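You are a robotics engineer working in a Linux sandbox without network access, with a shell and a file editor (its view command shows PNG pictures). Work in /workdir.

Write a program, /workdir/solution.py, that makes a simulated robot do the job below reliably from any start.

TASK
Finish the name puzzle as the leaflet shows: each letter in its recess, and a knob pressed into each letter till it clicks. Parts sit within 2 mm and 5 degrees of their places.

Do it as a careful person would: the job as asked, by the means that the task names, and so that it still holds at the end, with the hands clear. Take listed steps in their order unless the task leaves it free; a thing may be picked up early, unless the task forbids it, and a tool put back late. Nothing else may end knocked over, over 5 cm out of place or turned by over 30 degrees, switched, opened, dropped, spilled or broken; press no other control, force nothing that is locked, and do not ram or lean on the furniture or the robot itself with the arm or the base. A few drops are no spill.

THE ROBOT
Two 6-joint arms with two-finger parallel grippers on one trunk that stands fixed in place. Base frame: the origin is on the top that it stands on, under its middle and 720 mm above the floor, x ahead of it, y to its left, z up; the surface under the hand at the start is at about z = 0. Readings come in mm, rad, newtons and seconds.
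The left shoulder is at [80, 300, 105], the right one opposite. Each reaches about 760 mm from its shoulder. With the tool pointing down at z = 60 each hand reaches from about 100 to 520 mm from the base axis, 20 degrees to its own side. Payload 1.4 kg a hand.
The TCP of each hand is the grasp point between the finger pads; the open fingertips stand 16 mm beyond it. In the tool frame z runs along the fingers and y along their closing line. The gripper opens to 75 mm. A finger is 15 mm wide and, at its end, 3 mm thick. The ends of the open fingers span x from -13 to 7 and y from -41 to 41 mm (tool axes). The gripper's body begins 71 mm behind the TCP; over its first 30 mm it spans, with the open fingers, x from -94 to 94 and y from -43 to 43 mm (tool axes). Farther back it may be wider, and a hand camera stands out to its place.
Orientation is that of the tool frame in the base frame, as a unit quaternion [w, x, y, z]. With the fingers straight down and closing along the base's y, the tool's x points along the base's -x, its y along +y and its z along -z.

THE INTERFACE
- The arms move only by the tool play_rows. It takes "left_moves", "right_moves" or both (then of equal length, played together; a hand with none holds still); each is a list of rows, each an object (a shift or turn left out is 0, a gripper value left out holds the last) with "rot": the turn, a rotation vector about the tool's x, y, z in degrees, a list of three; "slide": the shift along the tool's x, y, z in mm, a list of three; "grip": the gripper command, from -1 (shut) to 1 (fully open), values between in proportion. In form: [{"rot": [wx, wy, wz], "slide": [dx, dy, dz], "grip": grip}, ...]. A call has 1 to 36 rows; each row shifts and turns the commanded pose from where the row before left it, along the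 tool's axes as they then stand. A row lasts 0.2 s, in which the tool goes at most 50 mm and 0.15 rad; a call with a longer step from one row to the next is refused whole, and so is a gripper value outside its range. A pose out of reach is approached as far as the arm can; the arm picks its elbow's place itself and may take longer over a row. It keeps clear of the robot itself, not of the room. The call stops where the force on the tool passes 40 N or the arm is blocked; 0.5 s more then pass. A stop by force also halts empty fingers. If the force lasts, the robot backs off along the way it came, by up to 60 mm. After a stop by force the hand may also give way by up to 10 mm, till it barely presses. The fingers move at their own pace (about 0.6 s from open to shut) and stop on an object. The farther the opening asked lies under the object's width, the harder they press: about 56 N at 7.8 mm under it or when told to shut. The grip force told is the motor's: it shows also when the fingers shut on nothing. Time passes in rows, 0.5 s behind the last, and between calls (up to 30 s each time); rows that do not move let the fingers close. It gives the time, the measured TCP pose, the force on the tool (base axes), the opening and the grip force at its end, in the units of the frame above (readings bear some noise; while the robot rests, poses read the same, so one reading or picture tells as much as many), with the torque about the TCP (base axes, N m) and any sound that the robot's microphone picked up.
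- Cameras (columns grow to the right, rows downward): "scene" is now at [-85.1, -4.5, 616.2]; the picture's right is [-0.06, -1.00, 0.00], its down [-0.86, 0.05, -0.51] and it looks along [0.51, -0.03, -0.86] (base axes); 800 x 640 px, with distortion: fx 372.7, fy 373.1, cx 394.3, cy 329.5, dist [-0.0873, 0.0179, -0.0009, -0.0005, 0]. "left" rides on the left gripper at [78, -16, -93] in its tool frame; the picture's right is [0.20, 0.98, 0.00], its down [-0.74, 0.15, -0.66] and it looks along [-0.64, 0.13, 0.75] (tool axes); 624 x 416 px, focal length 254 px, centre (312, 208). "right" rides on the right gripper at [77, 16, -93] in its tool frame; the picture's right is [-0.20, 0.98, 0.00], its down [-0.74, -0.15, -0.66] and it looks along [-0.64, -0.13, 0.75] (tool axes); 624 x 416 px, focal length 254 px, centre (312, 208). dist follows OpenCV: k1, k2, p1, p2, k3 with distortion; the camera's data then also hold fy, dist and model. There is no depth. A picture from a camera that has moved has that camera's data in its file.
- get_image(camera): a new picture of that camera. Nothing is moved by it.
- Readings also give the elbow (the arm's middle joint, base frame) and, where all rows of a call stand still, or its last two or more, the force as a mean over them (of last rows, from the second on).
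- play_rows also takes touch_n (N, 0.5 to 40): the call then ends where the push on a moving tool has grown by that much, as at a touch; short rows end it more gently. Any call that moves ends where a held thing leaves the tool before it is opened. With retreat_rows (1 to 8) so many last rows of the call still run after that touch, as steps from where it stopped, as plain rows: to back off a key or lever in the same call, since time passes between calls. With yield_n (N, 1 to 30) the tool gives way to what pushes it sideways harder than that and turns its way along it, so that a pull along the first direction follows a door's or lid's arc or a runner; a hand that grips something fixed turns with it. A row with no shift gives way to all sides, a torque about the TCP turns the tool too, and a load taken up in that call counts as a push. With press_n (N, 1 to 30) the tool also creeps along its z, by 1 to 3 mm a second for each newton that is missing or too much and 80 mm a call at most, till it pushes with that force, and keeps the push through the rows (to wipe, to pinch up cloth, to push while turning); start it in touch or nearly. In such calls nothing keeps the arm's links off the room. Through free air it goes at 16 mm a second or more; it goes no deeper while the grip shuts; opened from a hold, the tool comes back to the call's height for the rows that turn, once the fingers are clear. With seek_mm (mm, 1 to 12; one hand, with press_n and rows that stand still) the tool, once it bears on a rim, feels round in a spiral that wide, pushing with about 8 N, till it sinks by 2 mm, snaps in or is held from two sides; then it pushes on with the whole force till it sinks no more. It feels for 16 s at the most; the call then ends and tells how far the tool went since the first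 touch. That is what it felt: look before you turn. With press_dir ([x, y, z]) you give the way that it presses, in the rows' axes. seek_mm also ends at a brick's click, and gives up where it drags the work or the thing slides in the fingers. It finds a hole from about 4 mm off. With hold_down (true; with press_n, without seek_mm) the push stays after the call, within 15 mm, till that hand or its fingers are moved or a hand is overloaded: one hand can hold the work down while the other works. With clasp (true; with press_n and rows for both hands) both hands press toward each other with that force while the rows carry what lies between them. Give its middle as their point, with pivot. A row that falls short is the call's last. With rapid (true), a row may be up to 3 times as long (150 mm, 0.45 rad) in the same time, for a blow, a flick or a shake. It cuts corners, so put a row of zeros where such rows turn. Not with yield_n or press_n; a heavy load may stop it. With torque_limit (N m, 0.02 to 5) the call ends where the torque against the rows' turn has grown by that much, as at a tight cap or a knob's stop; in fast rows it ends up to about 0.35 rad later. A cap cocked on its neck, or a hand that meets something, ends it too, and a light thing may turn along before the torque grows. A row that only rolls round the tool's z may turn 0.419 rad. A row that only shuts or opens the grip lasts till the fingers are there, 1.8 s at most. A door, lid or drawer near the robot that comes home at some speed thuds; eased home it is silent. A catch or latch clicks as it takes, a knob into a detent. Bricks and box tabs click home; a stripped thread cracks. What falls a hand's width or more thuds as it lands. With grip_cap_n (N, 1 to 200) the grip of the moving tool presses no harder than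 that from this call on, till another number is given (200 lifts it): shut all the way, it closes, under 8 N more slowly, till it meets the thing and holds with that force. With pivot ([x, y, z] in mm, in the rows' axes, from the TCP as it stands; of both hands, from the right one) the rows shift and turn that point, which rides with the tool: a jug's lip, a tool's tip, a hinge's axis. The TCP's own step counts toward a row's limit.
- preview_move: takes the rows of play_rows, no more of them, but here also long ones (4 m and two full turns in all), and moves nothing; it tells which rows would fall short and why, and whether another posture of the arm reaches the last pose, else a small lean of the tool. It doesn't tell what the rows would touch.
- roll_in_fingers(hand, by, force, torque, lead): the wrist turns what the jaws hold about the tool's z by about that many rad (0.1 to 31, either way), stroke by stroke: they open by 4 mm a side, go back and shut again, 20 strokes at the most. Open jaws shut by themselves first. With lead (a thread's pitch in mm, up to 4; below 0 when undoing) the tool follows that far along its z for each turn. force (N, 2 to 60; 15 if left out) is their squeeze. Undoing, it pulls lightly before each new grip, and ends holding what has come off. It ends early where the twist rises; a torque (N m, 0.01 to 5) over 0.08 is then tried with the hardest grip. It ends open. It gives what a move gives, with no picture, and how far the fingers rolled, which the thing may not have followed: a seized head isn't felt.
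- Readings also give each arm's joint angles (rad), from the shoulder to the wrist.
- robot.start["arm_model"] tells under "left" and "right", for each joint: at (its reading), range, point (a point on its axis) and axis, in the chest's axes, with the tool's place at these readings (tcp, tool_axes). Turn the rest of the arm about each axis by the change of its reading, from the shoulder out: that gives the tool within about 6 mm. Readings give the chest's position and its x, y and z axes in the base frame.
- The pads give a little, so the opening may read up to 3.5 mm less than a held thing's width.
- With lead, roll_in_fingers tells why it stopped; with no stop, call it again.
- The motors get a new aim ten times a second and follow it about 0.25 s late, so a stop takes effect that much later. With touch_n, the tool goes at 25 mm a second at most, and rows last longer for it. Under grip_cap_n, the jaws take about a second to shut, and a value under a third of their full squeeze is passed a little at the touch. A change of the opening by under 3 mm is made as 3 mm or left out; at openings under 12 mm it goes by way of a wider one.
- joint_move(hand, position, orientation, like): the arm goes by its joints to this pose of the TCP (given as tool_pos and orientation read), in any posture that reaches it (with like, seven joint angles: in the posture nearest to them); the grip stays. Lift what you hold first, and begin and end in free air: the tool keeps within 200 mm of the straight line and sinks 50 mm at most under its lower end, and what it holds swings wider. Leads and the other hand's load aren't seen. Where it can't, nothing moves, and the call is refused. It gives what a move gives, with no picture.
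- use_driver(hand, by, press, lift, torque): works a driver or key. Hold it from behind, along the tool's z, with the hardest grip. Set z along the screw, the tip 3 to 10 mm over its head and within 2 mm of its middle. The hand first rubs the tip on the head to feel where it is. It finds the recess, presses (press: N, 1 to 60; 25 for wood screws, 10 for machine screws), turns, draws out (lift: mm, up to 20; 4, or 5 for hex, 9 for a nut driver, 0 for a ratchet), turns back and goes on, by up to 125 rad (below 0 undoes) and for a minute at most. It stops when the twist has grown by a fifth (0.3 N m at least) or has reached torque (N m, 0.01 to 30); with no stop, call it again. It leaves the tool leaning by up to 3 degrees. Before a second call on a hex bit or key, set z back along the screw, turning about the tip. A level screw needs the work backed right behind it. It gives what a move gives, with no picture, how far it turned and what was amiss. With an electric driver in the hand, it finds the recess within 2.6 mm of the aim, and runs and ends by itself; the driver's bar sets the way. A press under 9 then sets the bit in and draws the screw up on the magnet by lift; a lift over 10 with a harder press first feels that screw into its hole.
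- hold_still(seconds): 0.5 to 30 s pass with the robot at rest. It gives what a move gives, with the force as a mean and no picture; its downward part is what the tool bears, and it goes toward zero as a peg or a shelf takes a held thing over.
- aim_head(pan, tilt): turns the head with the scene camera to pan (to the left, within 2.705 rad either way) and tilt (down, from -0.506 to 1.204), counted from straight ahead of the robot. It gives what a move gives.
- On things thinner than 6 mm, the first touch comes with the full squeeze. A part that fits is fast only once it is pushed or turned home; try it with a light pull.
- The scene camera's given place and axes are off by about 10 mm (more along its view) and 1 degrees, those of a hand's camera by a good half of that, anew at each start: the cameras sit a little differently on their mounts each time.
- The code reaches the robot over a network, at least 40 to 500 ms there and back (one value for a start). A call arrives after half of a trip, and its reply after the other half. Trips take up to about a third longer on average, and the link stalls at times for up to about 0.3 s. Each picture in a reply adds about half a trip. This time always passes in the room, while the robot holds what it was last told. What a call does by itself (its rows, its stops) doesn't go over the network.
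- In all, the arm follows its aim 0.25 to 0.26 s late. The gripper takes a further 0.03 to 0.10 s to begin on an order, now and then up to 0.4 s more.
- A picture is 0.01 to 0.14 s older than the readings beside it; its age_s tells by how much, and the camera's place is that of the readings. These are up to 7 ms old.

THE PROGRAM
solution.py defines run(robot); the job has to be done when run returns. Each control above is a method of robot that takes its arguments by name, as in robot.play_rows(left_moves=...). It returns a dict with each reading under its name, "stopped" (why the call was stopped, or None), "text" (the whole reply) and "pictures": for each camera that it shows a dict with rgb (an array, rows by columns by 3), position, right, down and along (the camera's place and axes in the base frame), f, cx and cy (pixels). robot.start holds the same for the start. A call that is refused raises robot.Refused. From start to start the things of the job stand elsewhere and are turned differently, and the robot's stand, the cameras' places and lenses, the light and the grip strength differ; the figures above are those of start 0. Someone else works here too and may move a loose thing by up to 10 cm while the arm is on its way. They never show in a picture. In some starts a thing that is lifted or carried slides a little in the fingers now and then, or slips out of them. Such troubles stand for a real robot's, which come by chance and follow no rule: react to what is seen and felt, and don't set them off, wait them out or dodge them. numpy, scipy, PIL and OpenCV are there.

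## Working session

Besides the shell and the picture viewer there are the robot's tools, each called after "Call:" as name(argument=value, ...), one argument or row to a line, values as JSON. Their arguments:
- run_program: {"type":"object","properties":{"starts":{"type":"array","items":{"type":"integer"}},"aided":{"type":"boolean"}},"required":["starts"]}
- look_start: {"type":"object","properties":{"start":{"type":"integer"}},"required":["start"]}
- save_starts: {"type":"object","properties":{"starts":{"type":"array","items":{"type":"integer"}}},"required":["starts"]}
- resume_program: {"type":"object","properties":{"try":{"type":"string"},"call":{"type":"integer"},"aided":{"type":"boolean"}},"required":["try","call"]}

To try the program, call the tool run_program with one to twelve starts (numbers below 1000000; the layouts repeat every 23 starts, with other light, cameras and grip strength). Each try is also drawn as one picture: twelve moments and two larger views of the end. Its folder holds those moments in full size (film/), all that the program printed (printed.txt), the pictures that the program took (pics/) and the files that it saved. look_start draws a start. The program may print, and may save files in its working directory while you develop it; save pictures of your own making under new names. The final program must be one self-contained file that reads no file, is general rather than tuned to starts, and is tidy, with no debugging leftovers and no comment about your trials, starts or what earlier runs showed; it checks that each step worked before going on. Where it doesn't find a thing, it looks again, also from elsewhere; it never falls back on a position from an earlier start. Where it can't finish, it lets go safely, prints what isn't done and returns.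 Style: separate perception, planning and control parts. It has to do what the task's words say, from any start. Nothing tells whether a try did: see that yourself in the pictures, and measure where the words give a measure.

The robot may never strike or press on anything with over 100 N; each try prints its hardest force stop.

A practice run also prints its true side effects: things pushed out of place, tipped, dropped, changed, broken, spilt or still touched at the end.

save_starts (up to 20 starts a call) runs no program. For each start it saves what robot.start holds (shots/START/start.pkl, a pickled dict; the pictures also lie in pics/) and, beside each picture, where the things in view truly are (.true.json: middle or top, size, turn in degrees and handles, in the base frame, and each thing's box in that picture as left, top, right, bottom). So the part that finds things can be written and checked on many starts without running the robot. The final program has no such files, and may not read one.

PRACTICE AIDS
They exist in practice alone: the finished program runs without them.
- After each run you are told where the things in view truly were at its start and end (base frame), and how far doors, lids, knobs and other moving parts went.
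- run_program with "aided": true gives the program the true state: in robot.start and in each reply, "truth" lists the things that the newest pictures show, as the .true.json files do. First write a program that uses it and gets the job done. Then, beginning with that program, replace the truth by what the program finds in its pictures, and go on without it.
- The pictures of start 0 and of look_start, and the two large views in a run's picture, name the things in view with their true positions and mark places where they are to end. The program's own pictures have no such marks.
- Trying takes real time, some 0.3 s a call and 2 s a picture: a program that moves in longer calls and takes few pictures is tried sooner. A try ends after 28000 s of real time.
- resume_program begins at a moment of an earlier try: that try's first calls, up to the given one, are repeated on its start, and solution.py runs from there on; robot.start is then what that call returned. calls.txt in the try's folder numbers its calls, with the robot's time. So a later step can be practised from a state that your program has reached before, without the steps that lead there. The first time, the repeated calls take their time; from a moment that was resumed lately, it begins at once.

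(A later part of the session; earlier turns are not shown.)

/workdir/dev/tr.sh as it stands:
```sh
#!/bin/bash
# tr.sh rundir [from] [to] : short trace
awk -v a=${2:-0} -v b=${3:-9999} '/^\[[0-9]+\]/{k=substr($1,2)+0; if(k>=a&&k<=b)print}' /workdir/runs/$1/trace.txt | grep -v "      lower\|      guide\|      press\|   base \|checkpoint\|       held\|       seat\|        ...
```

View /workdir/runs/028_start75/film.png

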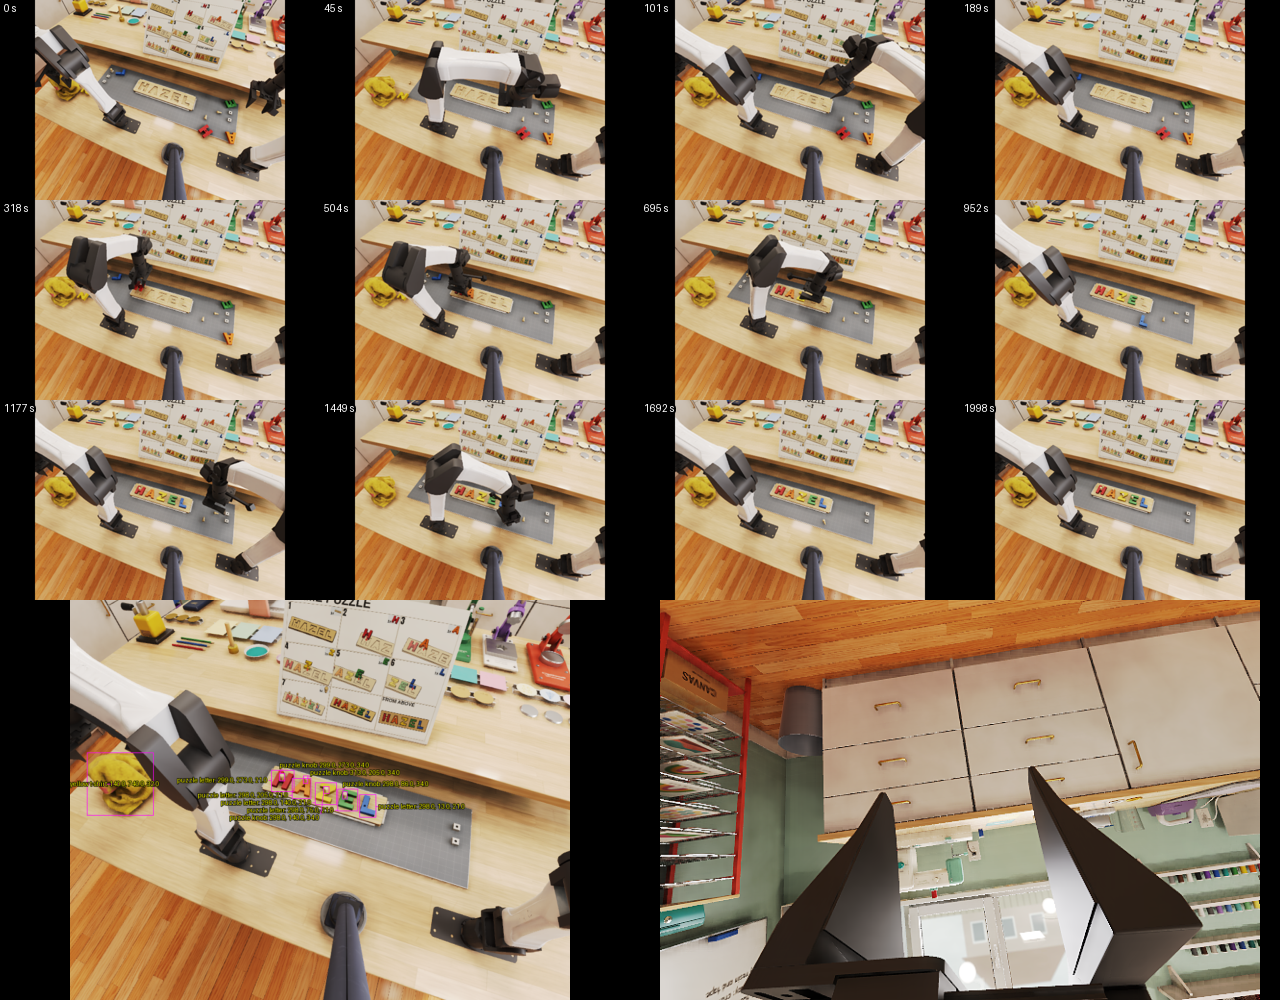

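```bash
cd /workdir; wc -l dev/src/*; ls runs | tail -20; ls runs/028_start75 | head -30
```

```text
   138 dev/src/10_geometry.py
   359 dev/src/20_models.py
   404 dev/src/30_perception.py
   138 dev/src/40_parts.py
   191 dev/src/45_knobs.py
   216 dev/src/50_planning.py
   304 dev/src/55_moves.py
   291 dev/src/70_control.py
   565 dev/src/80_job.py
    25 dev/src/95_dev.py
  2631 total
026_start48
026_start50
026_start51
026_start52
026_start53
026_start54
026_start56
027_start0
028_start71
028_start73
028_start75
028_start77
028_start78
028_start79
028_start80
028_start81
028_start82
028_start83
028_start84
028_start90
calls.txt
ck1027.pkl
ck1111.pkl
ck1137.pkl
ck1141.pkl
ck1146.pkl
ck1149.pkl
ck1152.pkl
ck1155.pkl
ck1158.pkl
ck1160.pkl
ck1163.pkl
ck1165.pkl
ck1178.pkl
ck1182.pkl
ck143.pkl
ck178.pkl
ck334.pkl
ck398.pkl
ck437.pkl
ck509.pkl
ck546.pkl
ck623.pkl
ck628.pkl
ck688.pkl
ck72.pkl
ck731.pkl
ck847.pkl
ck898.pkl
film
```

```bash
cd /workdir; dev/tr.sh runs/028_start75 84 110 | cut -c1-260 | head -120
```

```text
awk: fatal: cannot open file `/workdir/runs/runs/028_start75/trace.txt' for reading: No such file or directory
```

```bash
cd /workdir; cat dev/tr.sh; dev/tr.sh 028_start75 84 110 | cut -c1-260 | head -120
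```

```text
#!/bin/bash
# tr.sh rundir [from] [to] : short trace
awk -v a=${2:-0} -v b=${3:-9999} '/^\[[0-9]+\]/{k=substr($1,2)+0; if(k>=a&&k<=b)print}' /workdir/runs/$1/trace.txt | grep -v "      lower\|      guide\|      press\|   base \|checkpoint\|       held\|       seat\|       again" | sed 's/  */ /g' | cut -c1-150
[84] hover [ 0.09 -0.06 -0.07 0.36 -0.06 0. ]
[84] touch 0.83 5.00
[84] grip 11.70 13.00
[84] expected [ 0.42 0. 10.06] 75.03
[85] held knob [ 0.71 0.17 10.73] 75.97 -0.22 11.70
[85] pivot [181. -22. -11.] 43.00
[86] held knob [ 0.28 0.2 11.39] 75.30 0.25 11.70
[86] sighted L 0.93 51 [-1.31 0.81 -1.6 ]
[87] held knob [-1.27 -0.28 11.59] 9.01 0.34 11.70
[88] held knob [-1.56 -0.22 11.98] 9.07 0.54 11.70
[88] letter [-0.5 -1.15 -0.97 -0.07 0.15 0.2 ] 0.90 111
[88] aim [-0.55 -2.57 20.03] depth 0.00
[89] held knob [-1.87 0.12 12.06] 10.03 -0.76 11.70
[89] letter [-0.74 -1.02 -0.92 -0.02 0.2 0.19] 0.95 104
[89] aim [-0.71 0.49 12.21] depth 0.00
[89] in -4.57 0 0
[89] HEARD snap
[89] ===== do_knob L 1796.20
[90] knob 0.61 [117.64 350.51 5.65] [-0.19 0.97 -0.12] 0
[90] push left [108.65 329.64 3.74] [126.15 359.95 3.74] [-0.65 -0.17 -0.74]
[90] ===== do_knob L 1841.80
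[90] STOPPED time_s: 1846.3
[90] SETBACK the left arm was stopped: out of reach
[90] REFUSED joint_move
[90] ===== do_knob L 1848.20
[90] REFUSED joint_move
[91] knob 0.71 [111.38 376.01 5.65] [-0.48 0.87 -0.12] 0
[91] SETBACK the knob can neither be taken nor pushed
[91] ===== do_knob L 1863.20
[92] knob 0.52 [112.4 375.36 5.65] [-0.5 0.86 -0.12] 0
[92] SETBACK the knob can neither be taken nor pushed
[92] ===== do_knob L 1873.70
[93] knob 0.52 [111.34 375.57 5.65] [-0.5 0.86 -0.12] 0
[93] SETBACK the knob can neither be taken nor pushed
[93] ===== do_knob L 1883.40
[94] knob 0.66 [111.35 376.11 5.65] [-0.49 0.87 -0.12] 0
[94] SETBACK the knob can neither be taken nor pushed
[94] ===== do_knob L 1892.60
[95] knob 0.56 [111.7 375.47 5.65] [-0.49 0.87 -0.12] 0
[95] SETBACK the knob can neither be taken nor pushed
[95] ===== do_knob L 1902.30
[96] knob 0.64 [111.8 375.95 5.65] [-0.47 0.87 -0.12] 0
[96] SETBACK the knob can neither be taken nor pushed
[96] ===== do_knob L 1907.10
[97] knob 0.53 [111.88 375.12 5.65] [-0.47 0.87 -0.12] 0
[97] SETBACK the knob can neither be taken nor pushed
[97] ===== do_knob L 1921.30
[98] knob 0.59 [111.61 375.64 5.65] [-0.48 0.87 -0.12] 0
[98] SETBACK the knob can neither be taken nor pushed
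[99] recess H 0.96 74 [ 5.3 -0.05 -2.06 0.77 1.17 0.21] -1.23 misfit 8.15
[99] recess A 0.94 34 [-0.07 -0.72 -0.34 0.23 -0.32 0.01] -0.18 misfit 1.29
[99] recess Z 0.00 0 [0. 0. 0. 0. 0. 0.] 0.00 misfit 0.00
[99] recess E 0.00 0 [-0. 0. 0. 0. 0. -0.] 0.00 misfit 0.00
[99] recess L 0.00 0 [ 0. 0. 0. -0. 0. 0.] 0.00 misfit 0.00
[100] recess A 0.92 73 [ 0.16 -0.78 -0.04 -0.51 1.2 0.07] 0.74 misfit 1.30
[100] recess Z 1.00 60 [-0.23 -1. -0.24 -0.19 0.03 0. ] -0.14 misfit 1.43
[100] recess E 0.00 0 [ 0. 0. -0. 0. 0. -0.] 0.00 misfit 0.00
[100] recess L 0.00 0 [ 0. 0. 0. 0. -0. 0.] 0.00 misfit 0.00
[101] recess E 0.85 99 [ 0.71 -0.52 -1.2 -0.48 0.24 -0.07] -0.88 misfit 1.77
[101] recess L 0.99 88 [-1.01 -0.55 -1.03 -2.3 2.17 0.33] 0.83 misfit 2.01
[102] recess L 0.99 82 [ 4.68 1.64 -0.71 -0.99 3.59 0.32] 0.99 misfit 8.56
[102] ===== do_letter H 1950.50
[103] recess H 0.97 75 [ 5.27 -0.66 -0.47 0.81 1.41 0.4 ] 0.48 misfit 8.43
[103] letter H [297.49 273.32 14.28] 90.54 [ 1.98 -1.42] 0.97 75
[104] recess H 1.00 84 [ 0.3 -1.15 -0.15 -0.87 -0.55 0. ] 0.49 misfit 1.77
[104] ===== do_letter L 1971.80
[105] recess L 0.17 14 [-0. 1.82 0. -0.69 -0.3 0.14] 0.44 misfit 2.96
[105] letter L [296.08 14.31 14.21] -90.14 [-2.93 -2.89] 1.00 56
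[106] recess L 0.87 89 [ 0.01 -0.49 -1.72 -1.11 0.25 0.44] -1.09 misfit 1.97
```

```bash
cd /workdir; cat dev/src/80_job.py
```

```text
# ======================================================================================
# The job: looking about
# ======================================================================================


class Scout:
    """Moves the cameras about, and keeps what is known of the work place up to date."""

    def __init__(self, body):
        self.body = body
        self.knobs_on_base = False  # whether a knob may have come to lie on the base
        self.eyes = []  # where the cameras have looked from

    @property
    def workplace(self):
        return self.body.workplace

    def get_bearings(self):
        """Find the base, calibrate both arms on it, and look for the parts."""
        for arm in self.body.arms:
            arm.travel([arm.joints, parking_joints(arm.hand)])
        overview, rough = self.find_base()
        self.body.workplace = Workplace(rough)
        calibration = Calibration([arm.chain for arm in self.body.arms], rough)
        for arm in self.body.nearest_arms(place(rough)):
            self.calibrate(arm, calibration)
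        overview.move_to(scene_correction(overview, self.workplace.base, rough) @ overview.pose)
        self.note_letters(overview, place(rough), 540)
        for arm in self.body.arms:
            view = self.try_look(arm, side_view(arm, self.body.obstacles()))
            self.workplace.clutter += find_clutter(view, self.workplace) if view else []
        trace("clutter", [(outline.min(0), outline.max(0)) for outline in self.workplace.clutter])  #DEV
        self.search(place(self.body.arms[-1].tool), 60)

    def find_base(self):
        """A wide view with the base near its middle, and the base's rough pose."""
        aims = [0.1, -0.3, 0.5, 0.3, -0.1]
        for _ in range(len(aims)):
            pan = aims.pop(0)
            overview = self.body.overview(pan)
            base = find_base_roughly(overview)
            if base is not None:
                aims.insert(0, np.arctan2(base[1, 3], base[0, 3] + 100))
                if abs(aims[0] - pan) < 0.2:
                    return overview, base
        raise Setback("the puzzle's base is not to be seen")

    def calibrate(self, arm, calibration):
        """Look at the base from several postures, to learn the camera's mount and the joints' errors."""
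        shots, sightings = [], []
        for _ in range(3):
            for joints in calibration_views(arm, self.body.obstacles(), 7):
                try:
                    self.body.go(arm, joints, margin=28)
                    shots.append((arm.picture(), arm.readings, arm.trend, arm.tool))
                except Setback as setback:
                    print(f"A view is left out: {setback}.")
            mount = find_mount([shot[0] for shot in shots], arm.stated_mount, arm.opening) if shots else None
            sightings = [] if mount is None else [self.sight_base(arm, mount, *shot) for shot in shots]
            sightings = [sighting for sighting in sightings if sighting]
            if len(sightings) >= 5:
                break
        require(len(sightings) >= 2, f"the {arm.hand} arm could not be calibrated")
        arm.camera_on_tool = mount
        arm.lens.hide_hand(mount, FULL_OPENING, 6)
        for sighting in sightings:
            calibration.add(arm.chain, *sighting)
        calibration.solve()
        self.workplace.base = calibration.base
        trace("calibrated", arm.hand, len(sightings), place(self.workplace.base), heading(self.workplace.base) / DEG, np.std(calibration.residuals(calibration.scaled)[75:]))  #DEV

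    def sight_base(self, arm, mount, picture, readings, trend, tool):
        """What a picture of the base tells the calibration; or None."""
        view = View(picture, tool @ mount)
        view.hide_hand(mount, arm.opening)
        fit = find_base(view, self.workplace.base)
        trace("   base", fit.support, fit.count, D(invert(self.workplace.base) @ fit.pose))  #DEV
        if fit.support < 0.7 or fit.count < 50:
            return None
        tool_on_base = invert(fit.pose) @ tool
        return readings, trend, tool_on_base, trust_moved(fit.information, tool_on_base)

    def note_letters(self, view, near, radius):
        for letter in self.workplace.letters.values():
            fit = None if letter.seated else find_letter(view, letter.name, self.workplace, near, radius)
            if fit and (fit.support * fit.count > letter.clarity or fit.support > 0.8 and length(place(fit.pose) - letter.middle) > 25):
                letter.pose, letter.clarity = fit.pose, fit.support * fit.count
                trace("   letter", letter.name, place(fit.pose), heading(fit.pose) / DEG, fit.pose[2, :2] / DEG, fit.support, fit.count)  #DEV

    def note_knobs(self, view, near, radius):
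        for knob in find_knobs(view, self.workplace, near, radius, self.knobs_on_base):
            known = [other for other in self.workplace.knobs if length(other.middle - knob.middle) < 18]
            if all(knob.clarity > other.clarity for other in known):
                self.workplace.knobs = [other for other in self.workplace.knobs if other not in known] + [knob]
            trace("   knob", knob.clarity, knob.middle, knob.pose[:3, 2], len(known)); LOG[-1].setdefault("knobs", []).append(knob.pose)  #DEV

    def look(self, arm):
        view = arm.look()
        view.hide_knobs(self.workplace)
        self.eyes.append(view.eye)
        return view

    def look_from(self, arm, joints):
        arm.grip(FULL_OPENING)
        self.body.go(arm, joints, margin=20)
        return self.look(arm)

    def try_look(self, arm, joints):
        try:
            return self.look_from(arm, joints)
        except Setback as setback:
            print(f"A view is left out: {setback}.")
            return None

    def search(self, near, margin):
        """Look over the board and a margin round it, from a place on, till all the parts are known."""
        if self.workplace.is_all_known():
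            return
        views = survey_views(self.body.arms, survey_cells(self.workplace, margin), self.body.obstacles())
        arm = None
        while views and not self.workplace.is_all_known():
            nearest = np.argmin([length(middle - near) + 250 * (other is not arm) for other, _, middle in views])
            arm, joints, near = views.pop(nearest)
            if view := self.try_look(arm, joints):
                self.note_letters(view, at_height(view.eye, 0), 270)
                self.note_knobs(view, at_height(view.eye, 0), 270)
        trace("searched", len(views), [letter.name for letter in self.workplace.letters.values() if letter.pose is not None], [(round(float(k.clarity), 2), k.middle.round()) for k in self.workplace.knobs])  #DEV

    def look_at(self, part):
        viewpoint = close_view(self.body.nearest_arms(part.middle), part, self.body.obstacles(), self.eyes[-2:])
        if viewpoint is None:
            self.workplace.forget(part)
            raise Setback(f"no camera gets near the {part.name}")
        return self.look_from(*viewpoint)

    def inspect_letter(self, letter):
        """Find out from near by where a letter is now, and whether that is its recess."""
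        if letter.pose is None:
            self.search(place(self.workplace.base), 140)
            require(letter.pose is not None, f"the {letter.name} is not to be found")
        before = replace(letter)
        at_recess = length(before.middle - place(seat_pose(self.workplace.base, letter.name))) < 15
        for attempt in range(2):
            view = self.look_at(before if letter.pose is None else letter)
            if at_recess and self.confirm_seat(view, letter):
                return
            self.workplace.forget(letter)
            self.note_letters(view, before.middle, 150)
            self.note_knobs(view, before.middle, 90)
            if letter.pose is not None and (attempt or not at_recess and length(letter.middle - before.middle) < 40):
                return
        self.search(before.middle, 60)
        raise Setback(f"the {letter.name} is no longer where it was")

    def confirm_seat(self, view, letter):
        letter.seated = seat_misfit(view, letter.name, self.workplace) < 3.0
        if letter.seated:
            letter.pose = seat_pose(self.workplace.base, letter.name)
        return letter.seated

    def inspect_knob(self, knob):
        """The knob as it is now seen from near by."""
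        for _ in range(2):
            view = self.look_at(knob)
            self.workplace.forget(knob)
            self.note_knobs(view, knob.middle, 150)
            found = [other for other in self.workplace.knobs if length(other.middle - knob.middle) < 30]
            if found:
                return min(found, key=lambda other: length(other.middle - knob.middle))
            if self.workplace.is_all_known():
                break
        self.search(knob.middle, 60)
        raise Setback("a knob is no longer where it was")

    def review(self):
        """Look over the seated letters once more; those that aren't seen in place count as loose again."""
        doubtful = [letter for letter in self.workplace.letters.values() if letter.seated]
        while doubtful:
            view = self.look_at(doubtful[0])
            self.confirm_seat(view, doubtful[0])
            doubtful = [letter for letter in doubtful[1:] if seat_misfit(view, letter.name, self.workplace) > 2]


# ======================================================================================
# The job: handling the parts
# ======================================================================================


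class Job:
    """Works through the leaflet's steps; each is checked, and begun anew after a setback."""
    TRIES = 10
    AIMS = ((0, 0), (0, 0), (0, 0), (1.3, 0), (-1.3, 0), (0, 1.1), (0, -1.1), (2.5, 0), (-2.5, 0))  # along and across the line of sight

    def __init__(self, robot):
        self.body = Body(robot)
        self.scout = Scout(self.body)
        self.tries = Counter()
        self.setbacks = self.relays = 0  # how many of each there have been in a row

    @property
    def workplace(self):
        return self.body.workplace

    def run(self):
        try:
            self.scout.get_bearings()
            checkpoint(self)  #DEV
            self.work()
            self.scout.review()
            self.work()
        except TROUBLES as trouble:
            print(f"The work can't go on: {trouble}.")
            trace("TROUBLE", traceback.format_exc())  #DEV
        finally:
            self.stand_back()

    def work(self):
        while steps := self.open_steps():
            self.try_step(*steps[0])
            checkpoint(self)  #DEV

    def open_steps(self):
        """The steps that can still be tried, in the leaflet's order."""
        letters = self.workplace.letters.values()
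        steps = [(self.do_letter, letter) for letter in letters if not letter.seated]
        steps += [(self.press_knob if letter.has_knob else self.do_knob, letter)
                  for letter in letters if letter.seated and not letter.clicked]
        return [step for step in steps if self.tries[step[0].__name__, step[1].name] < self.TRIES]

    def try_step(self, step, letter):
        self.tries[step.__name__, letter.name] += 1
        trace("=====", step.__name__, letter.name, max(arm.reply["time_s"] for arm in self.body.arms))  #DEV
        try:
            step(letter)
            self.setbacks = 0
            for arm in self.body.arms:
                arm.chain.berth = 0.0
        except TROUBLES as trouble:
            print(f"Setback at the {letter.name}: {trouble}.")
            trace("SETBACK", trouble if isinstance(trouble, Setback) else traceback.format_exc())  #DEV
            self.setbacks += 1
            self.free_hands()

    def free_hands(self):
        """After a setback: lay down what a hand still holds, and get the fingers clear."""
        for arm in self.body.arms:
            try:
                if arm.part is not None:
                    arm.grip(0, FIRM_GRIP)
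                if arm.part is not None and arm.opening > 6:
                    arm.rise(np.clip(75 - arm.tool[2, 3], 0, LOW_HOVER))
                    self.lay_down(arm, plan_laying(arm, self.body.obstacles()))
            except Setback as setback:
                print(f"Setback while laying a part down: {setback}.")
            try:
                if arm.part is not None:
                    self.note_fall(arm)
                    arm.let_go(5)
                if arm.tool[2, 3] < 65:
                    arm.rise(LOW_HOVER)
            except Setback as setback:
                print(f"Setback while freeing the {arm.hand} hand: {setback}.")

    def note_fall(self, arm):
        """A part that has left the fingers is taken to lie under them, till it is seen again."""
        part = arm.part
        part.pose, part.clarity = arm.tool @ arm.held, min(part.clarity, 0.6)
        part.pose = raised(part.pose, self.workplace.floor(part.middle) + HEAD_RADIUS - part.middle[2])
        self.scout.knobs_on_base |= part.name == "knob" and self.workplace.floor(part.middle, 25) > BOARD_TOP

    def stand_back(self):
        """Take the hands clear, and tell what is not done."""
        if self.workplace is None:
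            print("Not done: the whole puzzle.")
            return
        self.free_hands()
        for arm in self.body.arms:
            try:
                self.body.park(arm)
            except Setback as setback:
                print(f"The {arm.hand} arm stays where it is: {setback}.")
        letters = self.workplace.letters.values()
        undone = [f"the {letter.name} is not in its recess" for letter in letters if not letter.seated]
        undone += [f"no knob has clicked into the {letter.name}" for letter in letters if not letter.clicked]
        print(f"Not done: {'; '.join(undone)}." if undone else "The puzzle is finished.")

    # ---- what is done with letters and knobs alike

    def choose(self, moves):
        """The best move; after setbacks, chance has a say, so that other ways get tried."""
        return min(moves, key=lambda move: move.cost + RANDOM.uniform(0, 1.5 * self.setbacks))

    def shut_on(self, arm, part, width):
        """Shut the fingers on a part that lies between them."""
        arm.grip(0, FIRM_GRIP)
        trace("   grip", arm.opening, width)  #DEV
        if not -5 < arm.opening - width < 4:
            arm.let_go(6)
            raise Setback(f"the fingers did not get hold of the {part.name}")
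        arm.part, arm.held = part, invert(arm.tool) @ part.pose

    def check_hold(self, arm):
        """See how a part sits in the fingers now; the view is given back for further use."""
        require(arm.opening > 6, f"the {arm.part.name} has slipped out")
        if isinstance(arm.part, Knob):
            view = arm.look(margin=1)
            held = find_held_knob(view, arm.tool, arm.held)
        else:
            view = arm.look()
            held = find_held_letter(view, arm.part.name, arm.tool, arm.held)
        require(held is not None, f"the {arm.part.name} is not seen well in the fingers")
        arm.held, arm.part.pose = held, arm.tool @ held
        if arm.part.name == "knob": trace("   held knob", place(held), swing_of(held) / DEG, held[1, 2] / DEG, arm.opening); LOG[-1]["knobs"] = [arm.part.pose]  #DEV
        else: LOG[-1]["letter"] = (arm.part.name, arm.part.pose)  #DEV
        view.hide_part(arm.part)
        view.hide_knobs(self.workplace)
        return view

    def aim(self, arm, goal, find_mouth, rim):
        """The tool pose that has the held part's foot in the mouth of a hole, as a new view shows both.

        A view tells badly how far off the foot is.  The tool's pose at a touch on the hole's rim tells that.
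        """
        view = self.check_hold(arm)
        mouth, foot = find_mouth(view), carry(arm.held, arm.part.foot)
        if isinstance(arm.part, Letter):
            goal = mouth @ invert(arm.held)
            require(self.body.obstacles().room_of_arm(arm.chain, arm.chain.joints_for(goal), arm.opening) > 3,
                    f"the {arm.part.name} has slid too far in the fingers")
        else:
            require((goal @ arm.held)[2, 2] < -np.cos(9 * DEG), "the knob has swung in the fingers")
        seen = carry(arm.tool, foot)
        if rim is not None:
            seen = view.on_plane(view.pixels(seen), mouth[2, 3] + seen[2] - carry(rim, foot)[2])
        trace("   aim", seen - place(mouth), "depth", seen[2] - carry(arm.tool, foot)[2])  #DEV
        return shift(place(mouth) - carry(goal @ invert(arm.tool), seen)) @ goal

    def work_in(self, arm, goal, find_mouth, depth, lookout, offset=None):
        """Lower the held part from over a hole to some depth in it, with a last look from a small height.

        With an offset, the part first feels for the rim there, or else opposite.
        Where it stays on the rim, it is lifted and aimed anew.
        """
        goal, rim, left = self.aim(arm, goal, find_mouth, None), None, 0.0
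        offsets = [] if offset is None else [offset, -offset]
        for along, across in self.AIMS:
            foot = carry(arm.held, arm.part.foot)
            arm.slide(raised(goal, left + lookout + 4))
            if rim is None and offsets:
                left = arm.lower(raised(goal @ shift(offsets.pop(0)), -depth), foot, 1.2, 2.5, depth) - depth
                if left < -3.2:
                    trace("   no rim", left)  #DEV
                    left = 0.0
                    continue
            else:
                arm.lower(raised(goal, left + lookout), foot, 1.0, 2.0)
                goal = self.aim(arm, goal, find_mouth, rim)
                left = arm.lower(shift(carry(turn(Z, heading(goal)), [along, across, -depth])) @ goal, foot, 0.5, 2.0, depth) - depth
                if left < -2.7:
                    trace("   in", left, along, across)  #DEV
                    return
            trace("   left", left)  #DEV
            require(left < 6, f"something lies in the way of the {arm.part.name}")
            if rim is None or left > 0:
                rim = arm.tool
            else:
                left = 0.0
        raise Setback(f"the {arm.part.name} does not go in")

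    def lay_down(self, arm, tool):
        """Lay a held part on the board, and let it go there."""
        require(tool is not None, f"there is no free spot for the {arm.part.name}")
        self.body.hover(arm, tool, HOVER)
        arm.slide(raised(tool, 12))
        left = arm.lower(raised(tool, -4), place(arm.held), 2.5, 3.0, 4)
        trace("   laid", left - 4, place(tool))  #DEV
        require(left < 10, f"something lies where the {arm.part.name} was to go")
        arm.part.pose = arm.tool @ arm.held
        arm.let_go(4)
        arm.rise(HOVER)

    def push_aside(self, part, pick_cost):
        """Push a part with the shut fingers to where it can be taken."""
        plan = plan_push(part, self.body.arms, self.body.obstacles(part), pick_cost)
        require(plan, f"the {part.name} can neither be taken nor pushed")
        arm, start, end = plan
        trace("   push", arm.hand, carry(start, FINGER_END * Z), carry(end, FINGER_END * Z), start[:3, 2])  #DEV
        arm.grip(0, FIRM_GRIP)
        self.body.hover(arm, start, LOW_HOVER)
        require(arm.lower(start, FINGER_END * Z, 2.0, 3.0) < 4, "something is in the way of the fingers")
        way = place(end) - place(start)
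        arm.guide([*between(start, end, np.linspace(0, 1, int(length(way) / 4) + 2)), end], FINGER_END * Z)
        part.pose = shift(way - 7 * unit(way)) @ part.pose
        arm.slide(shift(-3 * unit(way)) @ arm.tool)
        arm.rise(LOW_HOVER)

    # ---- letters

    def do_letter(self, letter):
        self.scout.inspect_letter(letter)
        if letter.seated:
            return
        moves = plan_letter(letter, self.body.arms, self.body.obstacles(letter))
        if not moves:
            self.push_aside(letter, letter_pick_cost)
            return
        move = self.choose(moves)
        trace("   move", move.arm.hand, move.final, move.cost, move.grasp.width, move.grasp.gap, np.arcsin(move.grasp.tool[2, 0]) / DEG)  #DEV
        self.take_letter(move.arm, letter, move.grasp)
        if move.final:
            self.seat_letter(move.arm, letter, move.goal)
        else:
            self.lay_down(move.arm, move.goal @ invert(move.arm.held))

    def take_letter(self, arm, letter, grasp):
        arm.grip(grasp.width + 2 * grasp.gap)
        self.body.hover(arm, letter.pose @ grasp.tool, HOVER)
        fit = fit_letter(arm.look(), letter.name, letter.pose, (8, 5, 3, 2, 2), trust((4, 4, 1.5), (0.02, 0.02, 0.05)))
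        trace("   hover", D(invert(letter.pose) @ fit.pose), fit.support, fit.count); LOG[-1]["letter"] = (letter.name, fit.pose)  #DEV
        require(fit.support > 0.5 and fit.count >= 25, f"the {letter.name} is not seen under the hand")
        letter.pose = fit.pose
        goal = letter.pose @ grasp.tool
        arm.slide(raised(goal, 13))
        require(arm.lower(goal, FINGER_END * Z, 1.2, 3.0) < 3.5, "something is in the way of the fingers")
        offset = place(invert(arm.tool) @ goal) * [1, 0, 1]
        self.shut_on(arm, letter, grasp.width)
        arm.held = shift(offset) @ invert(grasp.tool)
        arm.rise(HOVER)
        self.check_hold(arm)

    def seat_letter(self, arm, letter, seat):
        flip = invert(seat_pose(self.workplace.base, letter.name)) @ seat

        def find_mouth(view):
            return raised(find_seat(view, letter.name, self.workplace, True) @ flip, RECESS_DEPTH)
        self.body.hover(arm, seat @ invert(arm.held), HOVER + 10)
        self.work_in(arm, None, find_mouth, RECESS_DEPTH, 3.0, offset=np.array([1.5, 3.5, 0]))
        letter.pose = seat
        arm.let_go(3)
        arm.rise(HOVER)
        require(self.scout.confirm_seat(self.scout.look(arm), letter), f"the {letter.name} is not seen lying in its recess")

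    # ---- knobs

    def do_knob(self, letter):
        if not self.workplace.knobs:
            self.scout.knobs_on_base |= self.setbacks > 1
            self.scout.search(letter.middle, 140)
            require(self.workplace.knobs, "no further knob is to be found")
        endings = insertion_costs(letter.mouth, self.body.arms, self.body.obstacles())
        knob = self.scout.inspect_knob(min(self.workplace.knobs, key=lambda knob: self.trouble_with(knob, endings)))
        moves = plan_knob(knob, endings, self.body.obstacles(knob), 8, 6 + 3 * self.relays)
        if not moves or (self.setbacks % 3 == 2 and min(move.cost for move in moves) > 6):
            self.push_aside(knob, knob_pick_cost)
            return
        move = self.choose(moves)
        trace("   move", move.arm.hand, move.final, move.cost, move.grasp.gap, swing_of(invert(move.grasp.tool)) / DEG, (knob.pose @ move.grasp.tool)[2, :2] / DEG, place(invert(move.grasp.tool)))  #DEV
        self.take_knob(move.arm, knob, move.grasp)
        self.relays = 0 if move.final else self.relays + 1
        if move.final:
            self.swing_knob(move.arm)
            self.insert_knob(move.arm, letter)
        else:
            self.lay_down(move.arm, plan_laying(move.arm, self.body.obstacles(), endings))

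    def trouble_with(self, knob, endings):
        """How awkward a knob is for a hole; those behind the base go first, while no knobs stand in the way."""
        moves = plan_knob(knob, endings, self.body.obstacles(knob), 2, 6 + 3 * self.relays)
        u, v, _ = carry(invert(self.workplace.base), knob.middle)
        return (min([move.cost for move in moves], default=16) + 60 * max(0.55 - knob.clarity, 0)
                - 12 * (abs(u) < 200 and v > 0) + RANDOM.uniform(0, 2 * self.setbacks))

    def take_knob(self, arm, knob, grasp):
        opening = grasp.width + 2 * grasp.gap
        arm.grip(opening)
        self.body.hover(arm, knob.pose @ grasp.tool, LOW_HOVER + 2.5)
        view = arm.look(margin=1)
        seen = find_knob_again(view, knob.pose)
        trace("   hover", seen is not None and D(invert(knob.pose) @ seen)); LOG[-1]["knobs"] = [knob.pose if seen is None else seen]  #DEV
        require(seen is not None, "the knob is not seen under the hand")
        knob.pose = seen
        tips = carry(knob.pose @ grasp.tool, fingertips(opening))
        beyond = 5.0 * ((tips[:, 2] - self.workplace.floor(tips, 1.5)).min() < 1.5)
        sight = view.eye - place(knob.pose)
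        for again in (True, False):
            left = arm.lower(raised(knob.pose @ grasp.tool, -beyond), FINGER_END * Z, 1.2, 3.0, beyond + 8) - beyond
            trace("   touch", left, beyond)  #DEV
            require(left < 5, "something is in the way of the fingers")
            correction = sight / sight[2] * left * bool(beyond)  # a touch of the floor tells how far off the knob is
            knob.pose = shift(correction) @ knob.pose
            if length(correction[:2]) < 1.5 or not again:
                break
            arm.rise(6)
        self.shut_on(arm, knob, grasp.width)
        arm.held = shift(place(arm.held) * [1, 0, 1]) @ turn(Y, swing_of(arm.held))
        trace("   expected", place(arm.held), swing_of(arm.held) / DEG)  #DEV
        arm.rise(LOW_HOVER + 2.5)
        self.check_hold(arm)

    def swing_knob(self, arm):
        """Swing the held knob into line with the fingers."""
        for _ in range(5):
            if is_in_line(arm.held):
                break
            _, face, lean = plan_pivot(arm, arm.held, self.body.obstacles())
            require(face is not None, "there is no place to swing the knob")
            trace("   pivot", place(invert(self.workplace.base) @ face), lean / DEG)  #DEV
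            back = -face[:3, 0]
            self.body.hover(arm, shift(5 * back) @ pivot_path(face, arm.held, lean, np.zeros(1))[0], 14)
            face = shift(sighting_error(self.check_hold(arm), self.workplace, place(face))) @ face
            path = pivot_path(face, arm.held, lean, np.linspace(0, 1, int(abs(swing_of(arm.held) - GOOD_SWING) / (6 * DEG)) + 3))
            run_up = shift([5 * back + Z, 2 * back]) @ path[0]
            arm.grip(0, LIGHT_GRIP)
            arm.lower(run_up[0], carry(arm.held, KNOB_TIP * Z), 1.5, 4.0)
            arm.guide([*run_up, *path, path[-1], path[-1]], place(arm.held))
            arm.grip(0, FIRM_GRIP)
            arm.held = shift(place(arm.held)) @ turn(Y, GOOD_SWING)
            arm.slide(shift(5 * back) @ arm.tool)
            arm.rise(HOVER)
            self.check_hold(arm)
            require(arm.held[2, 3] < FINGER_END - 2.3, "the knob is sliding out of the fingers")
        require(is_in_line(arm.held), "the knob does not swing into line")

    def insert_knob(self, arm, letter):
        def find_mouth(view):
            fit = fit_letter(view, letter.name, letter.pose, (6, 4, 3, 2, 2), trust((2, 2, 0.7), (0.005, 0.005, 0.03)))
            trace("   letter", D(invert(letter.pose) @ fit.pose), fit.support, fit.count); LOG[-1]["letter"] = (letter.name, fit.pose)  #DEV
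            letter.seated = fit.support > 0.5 and fit.count >= 20
            require(letter.seated, f"the {letter.name} is not seen under the knob")
            return replace(letter, pose=fit.pose).mouth
        cost, goal = plan_insertion(arm, arm.held, letter.mouth, self.body.obstacles())
        require(np.isfinite(cost), "the knob can't be brought to its hole as it is held")
        self.body.hover(arm, goal, HOVER)
        snaps = arm.snaps
        self.work_in(arm, goal, find_mouth, PEG_LENGTH - 3, 12.0)
        if arm.snaps == snaps:
            gone = arm.press(carry(arm.held, Knob.foot), 9)
            require(gone < 9 or arm.snaps > snaps, "the knob gives way in the fingers")
        self.workplace.forget(arm.part)
        letter.has_knob, letter.clicked = True, arm.snaps > snaps
        arm.let_go(6)
        arm.rise(HOVER)

    def press_knob(self, letter):
        """Press home, with the shut fingers, a knob that was left in its hole without a click."""
        plans = [(*plan_insertion(arm, AT_FINGERTIPS, letter.mouth, self.body.obstacles(letter)), arm) for arm in self.body.arms]
        cost, goal, arm = min(plans, key=lambda plan: plan[0] + RANDOM.uniform(0, 2 * self.setbacks))
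        require(np.isfinite(cost), "the knob can't be reached")
        arm.grip(0, FIRM_GRIP)
        self.body.hover(arm, goal, LOW_HOVER)
        snaps = arm.snaps
        letter.has_knob = arm.lower(raised(goal, -6), FINGER_END * Z, 1.0, 2.5, 8) > 2
        self.scout.knobs_on_base |= not letter.has_knob
        require(letter.has_knob, "no knob stands in the hole")
        arm.press(FINGER_END * Z, 7)
        letter.clicked = arm.snaps > snaps
        arm.rise(HOVER)
        require(letter.clicked, "the knob does not click")


def run(robot):
    job = Job(Counted(robot))  #DEV
    try: return job.run()  #DEV
    finally: trace_save(base=job.workplace and job.workplace.base)  #DEV
    Job(robot).run()
```

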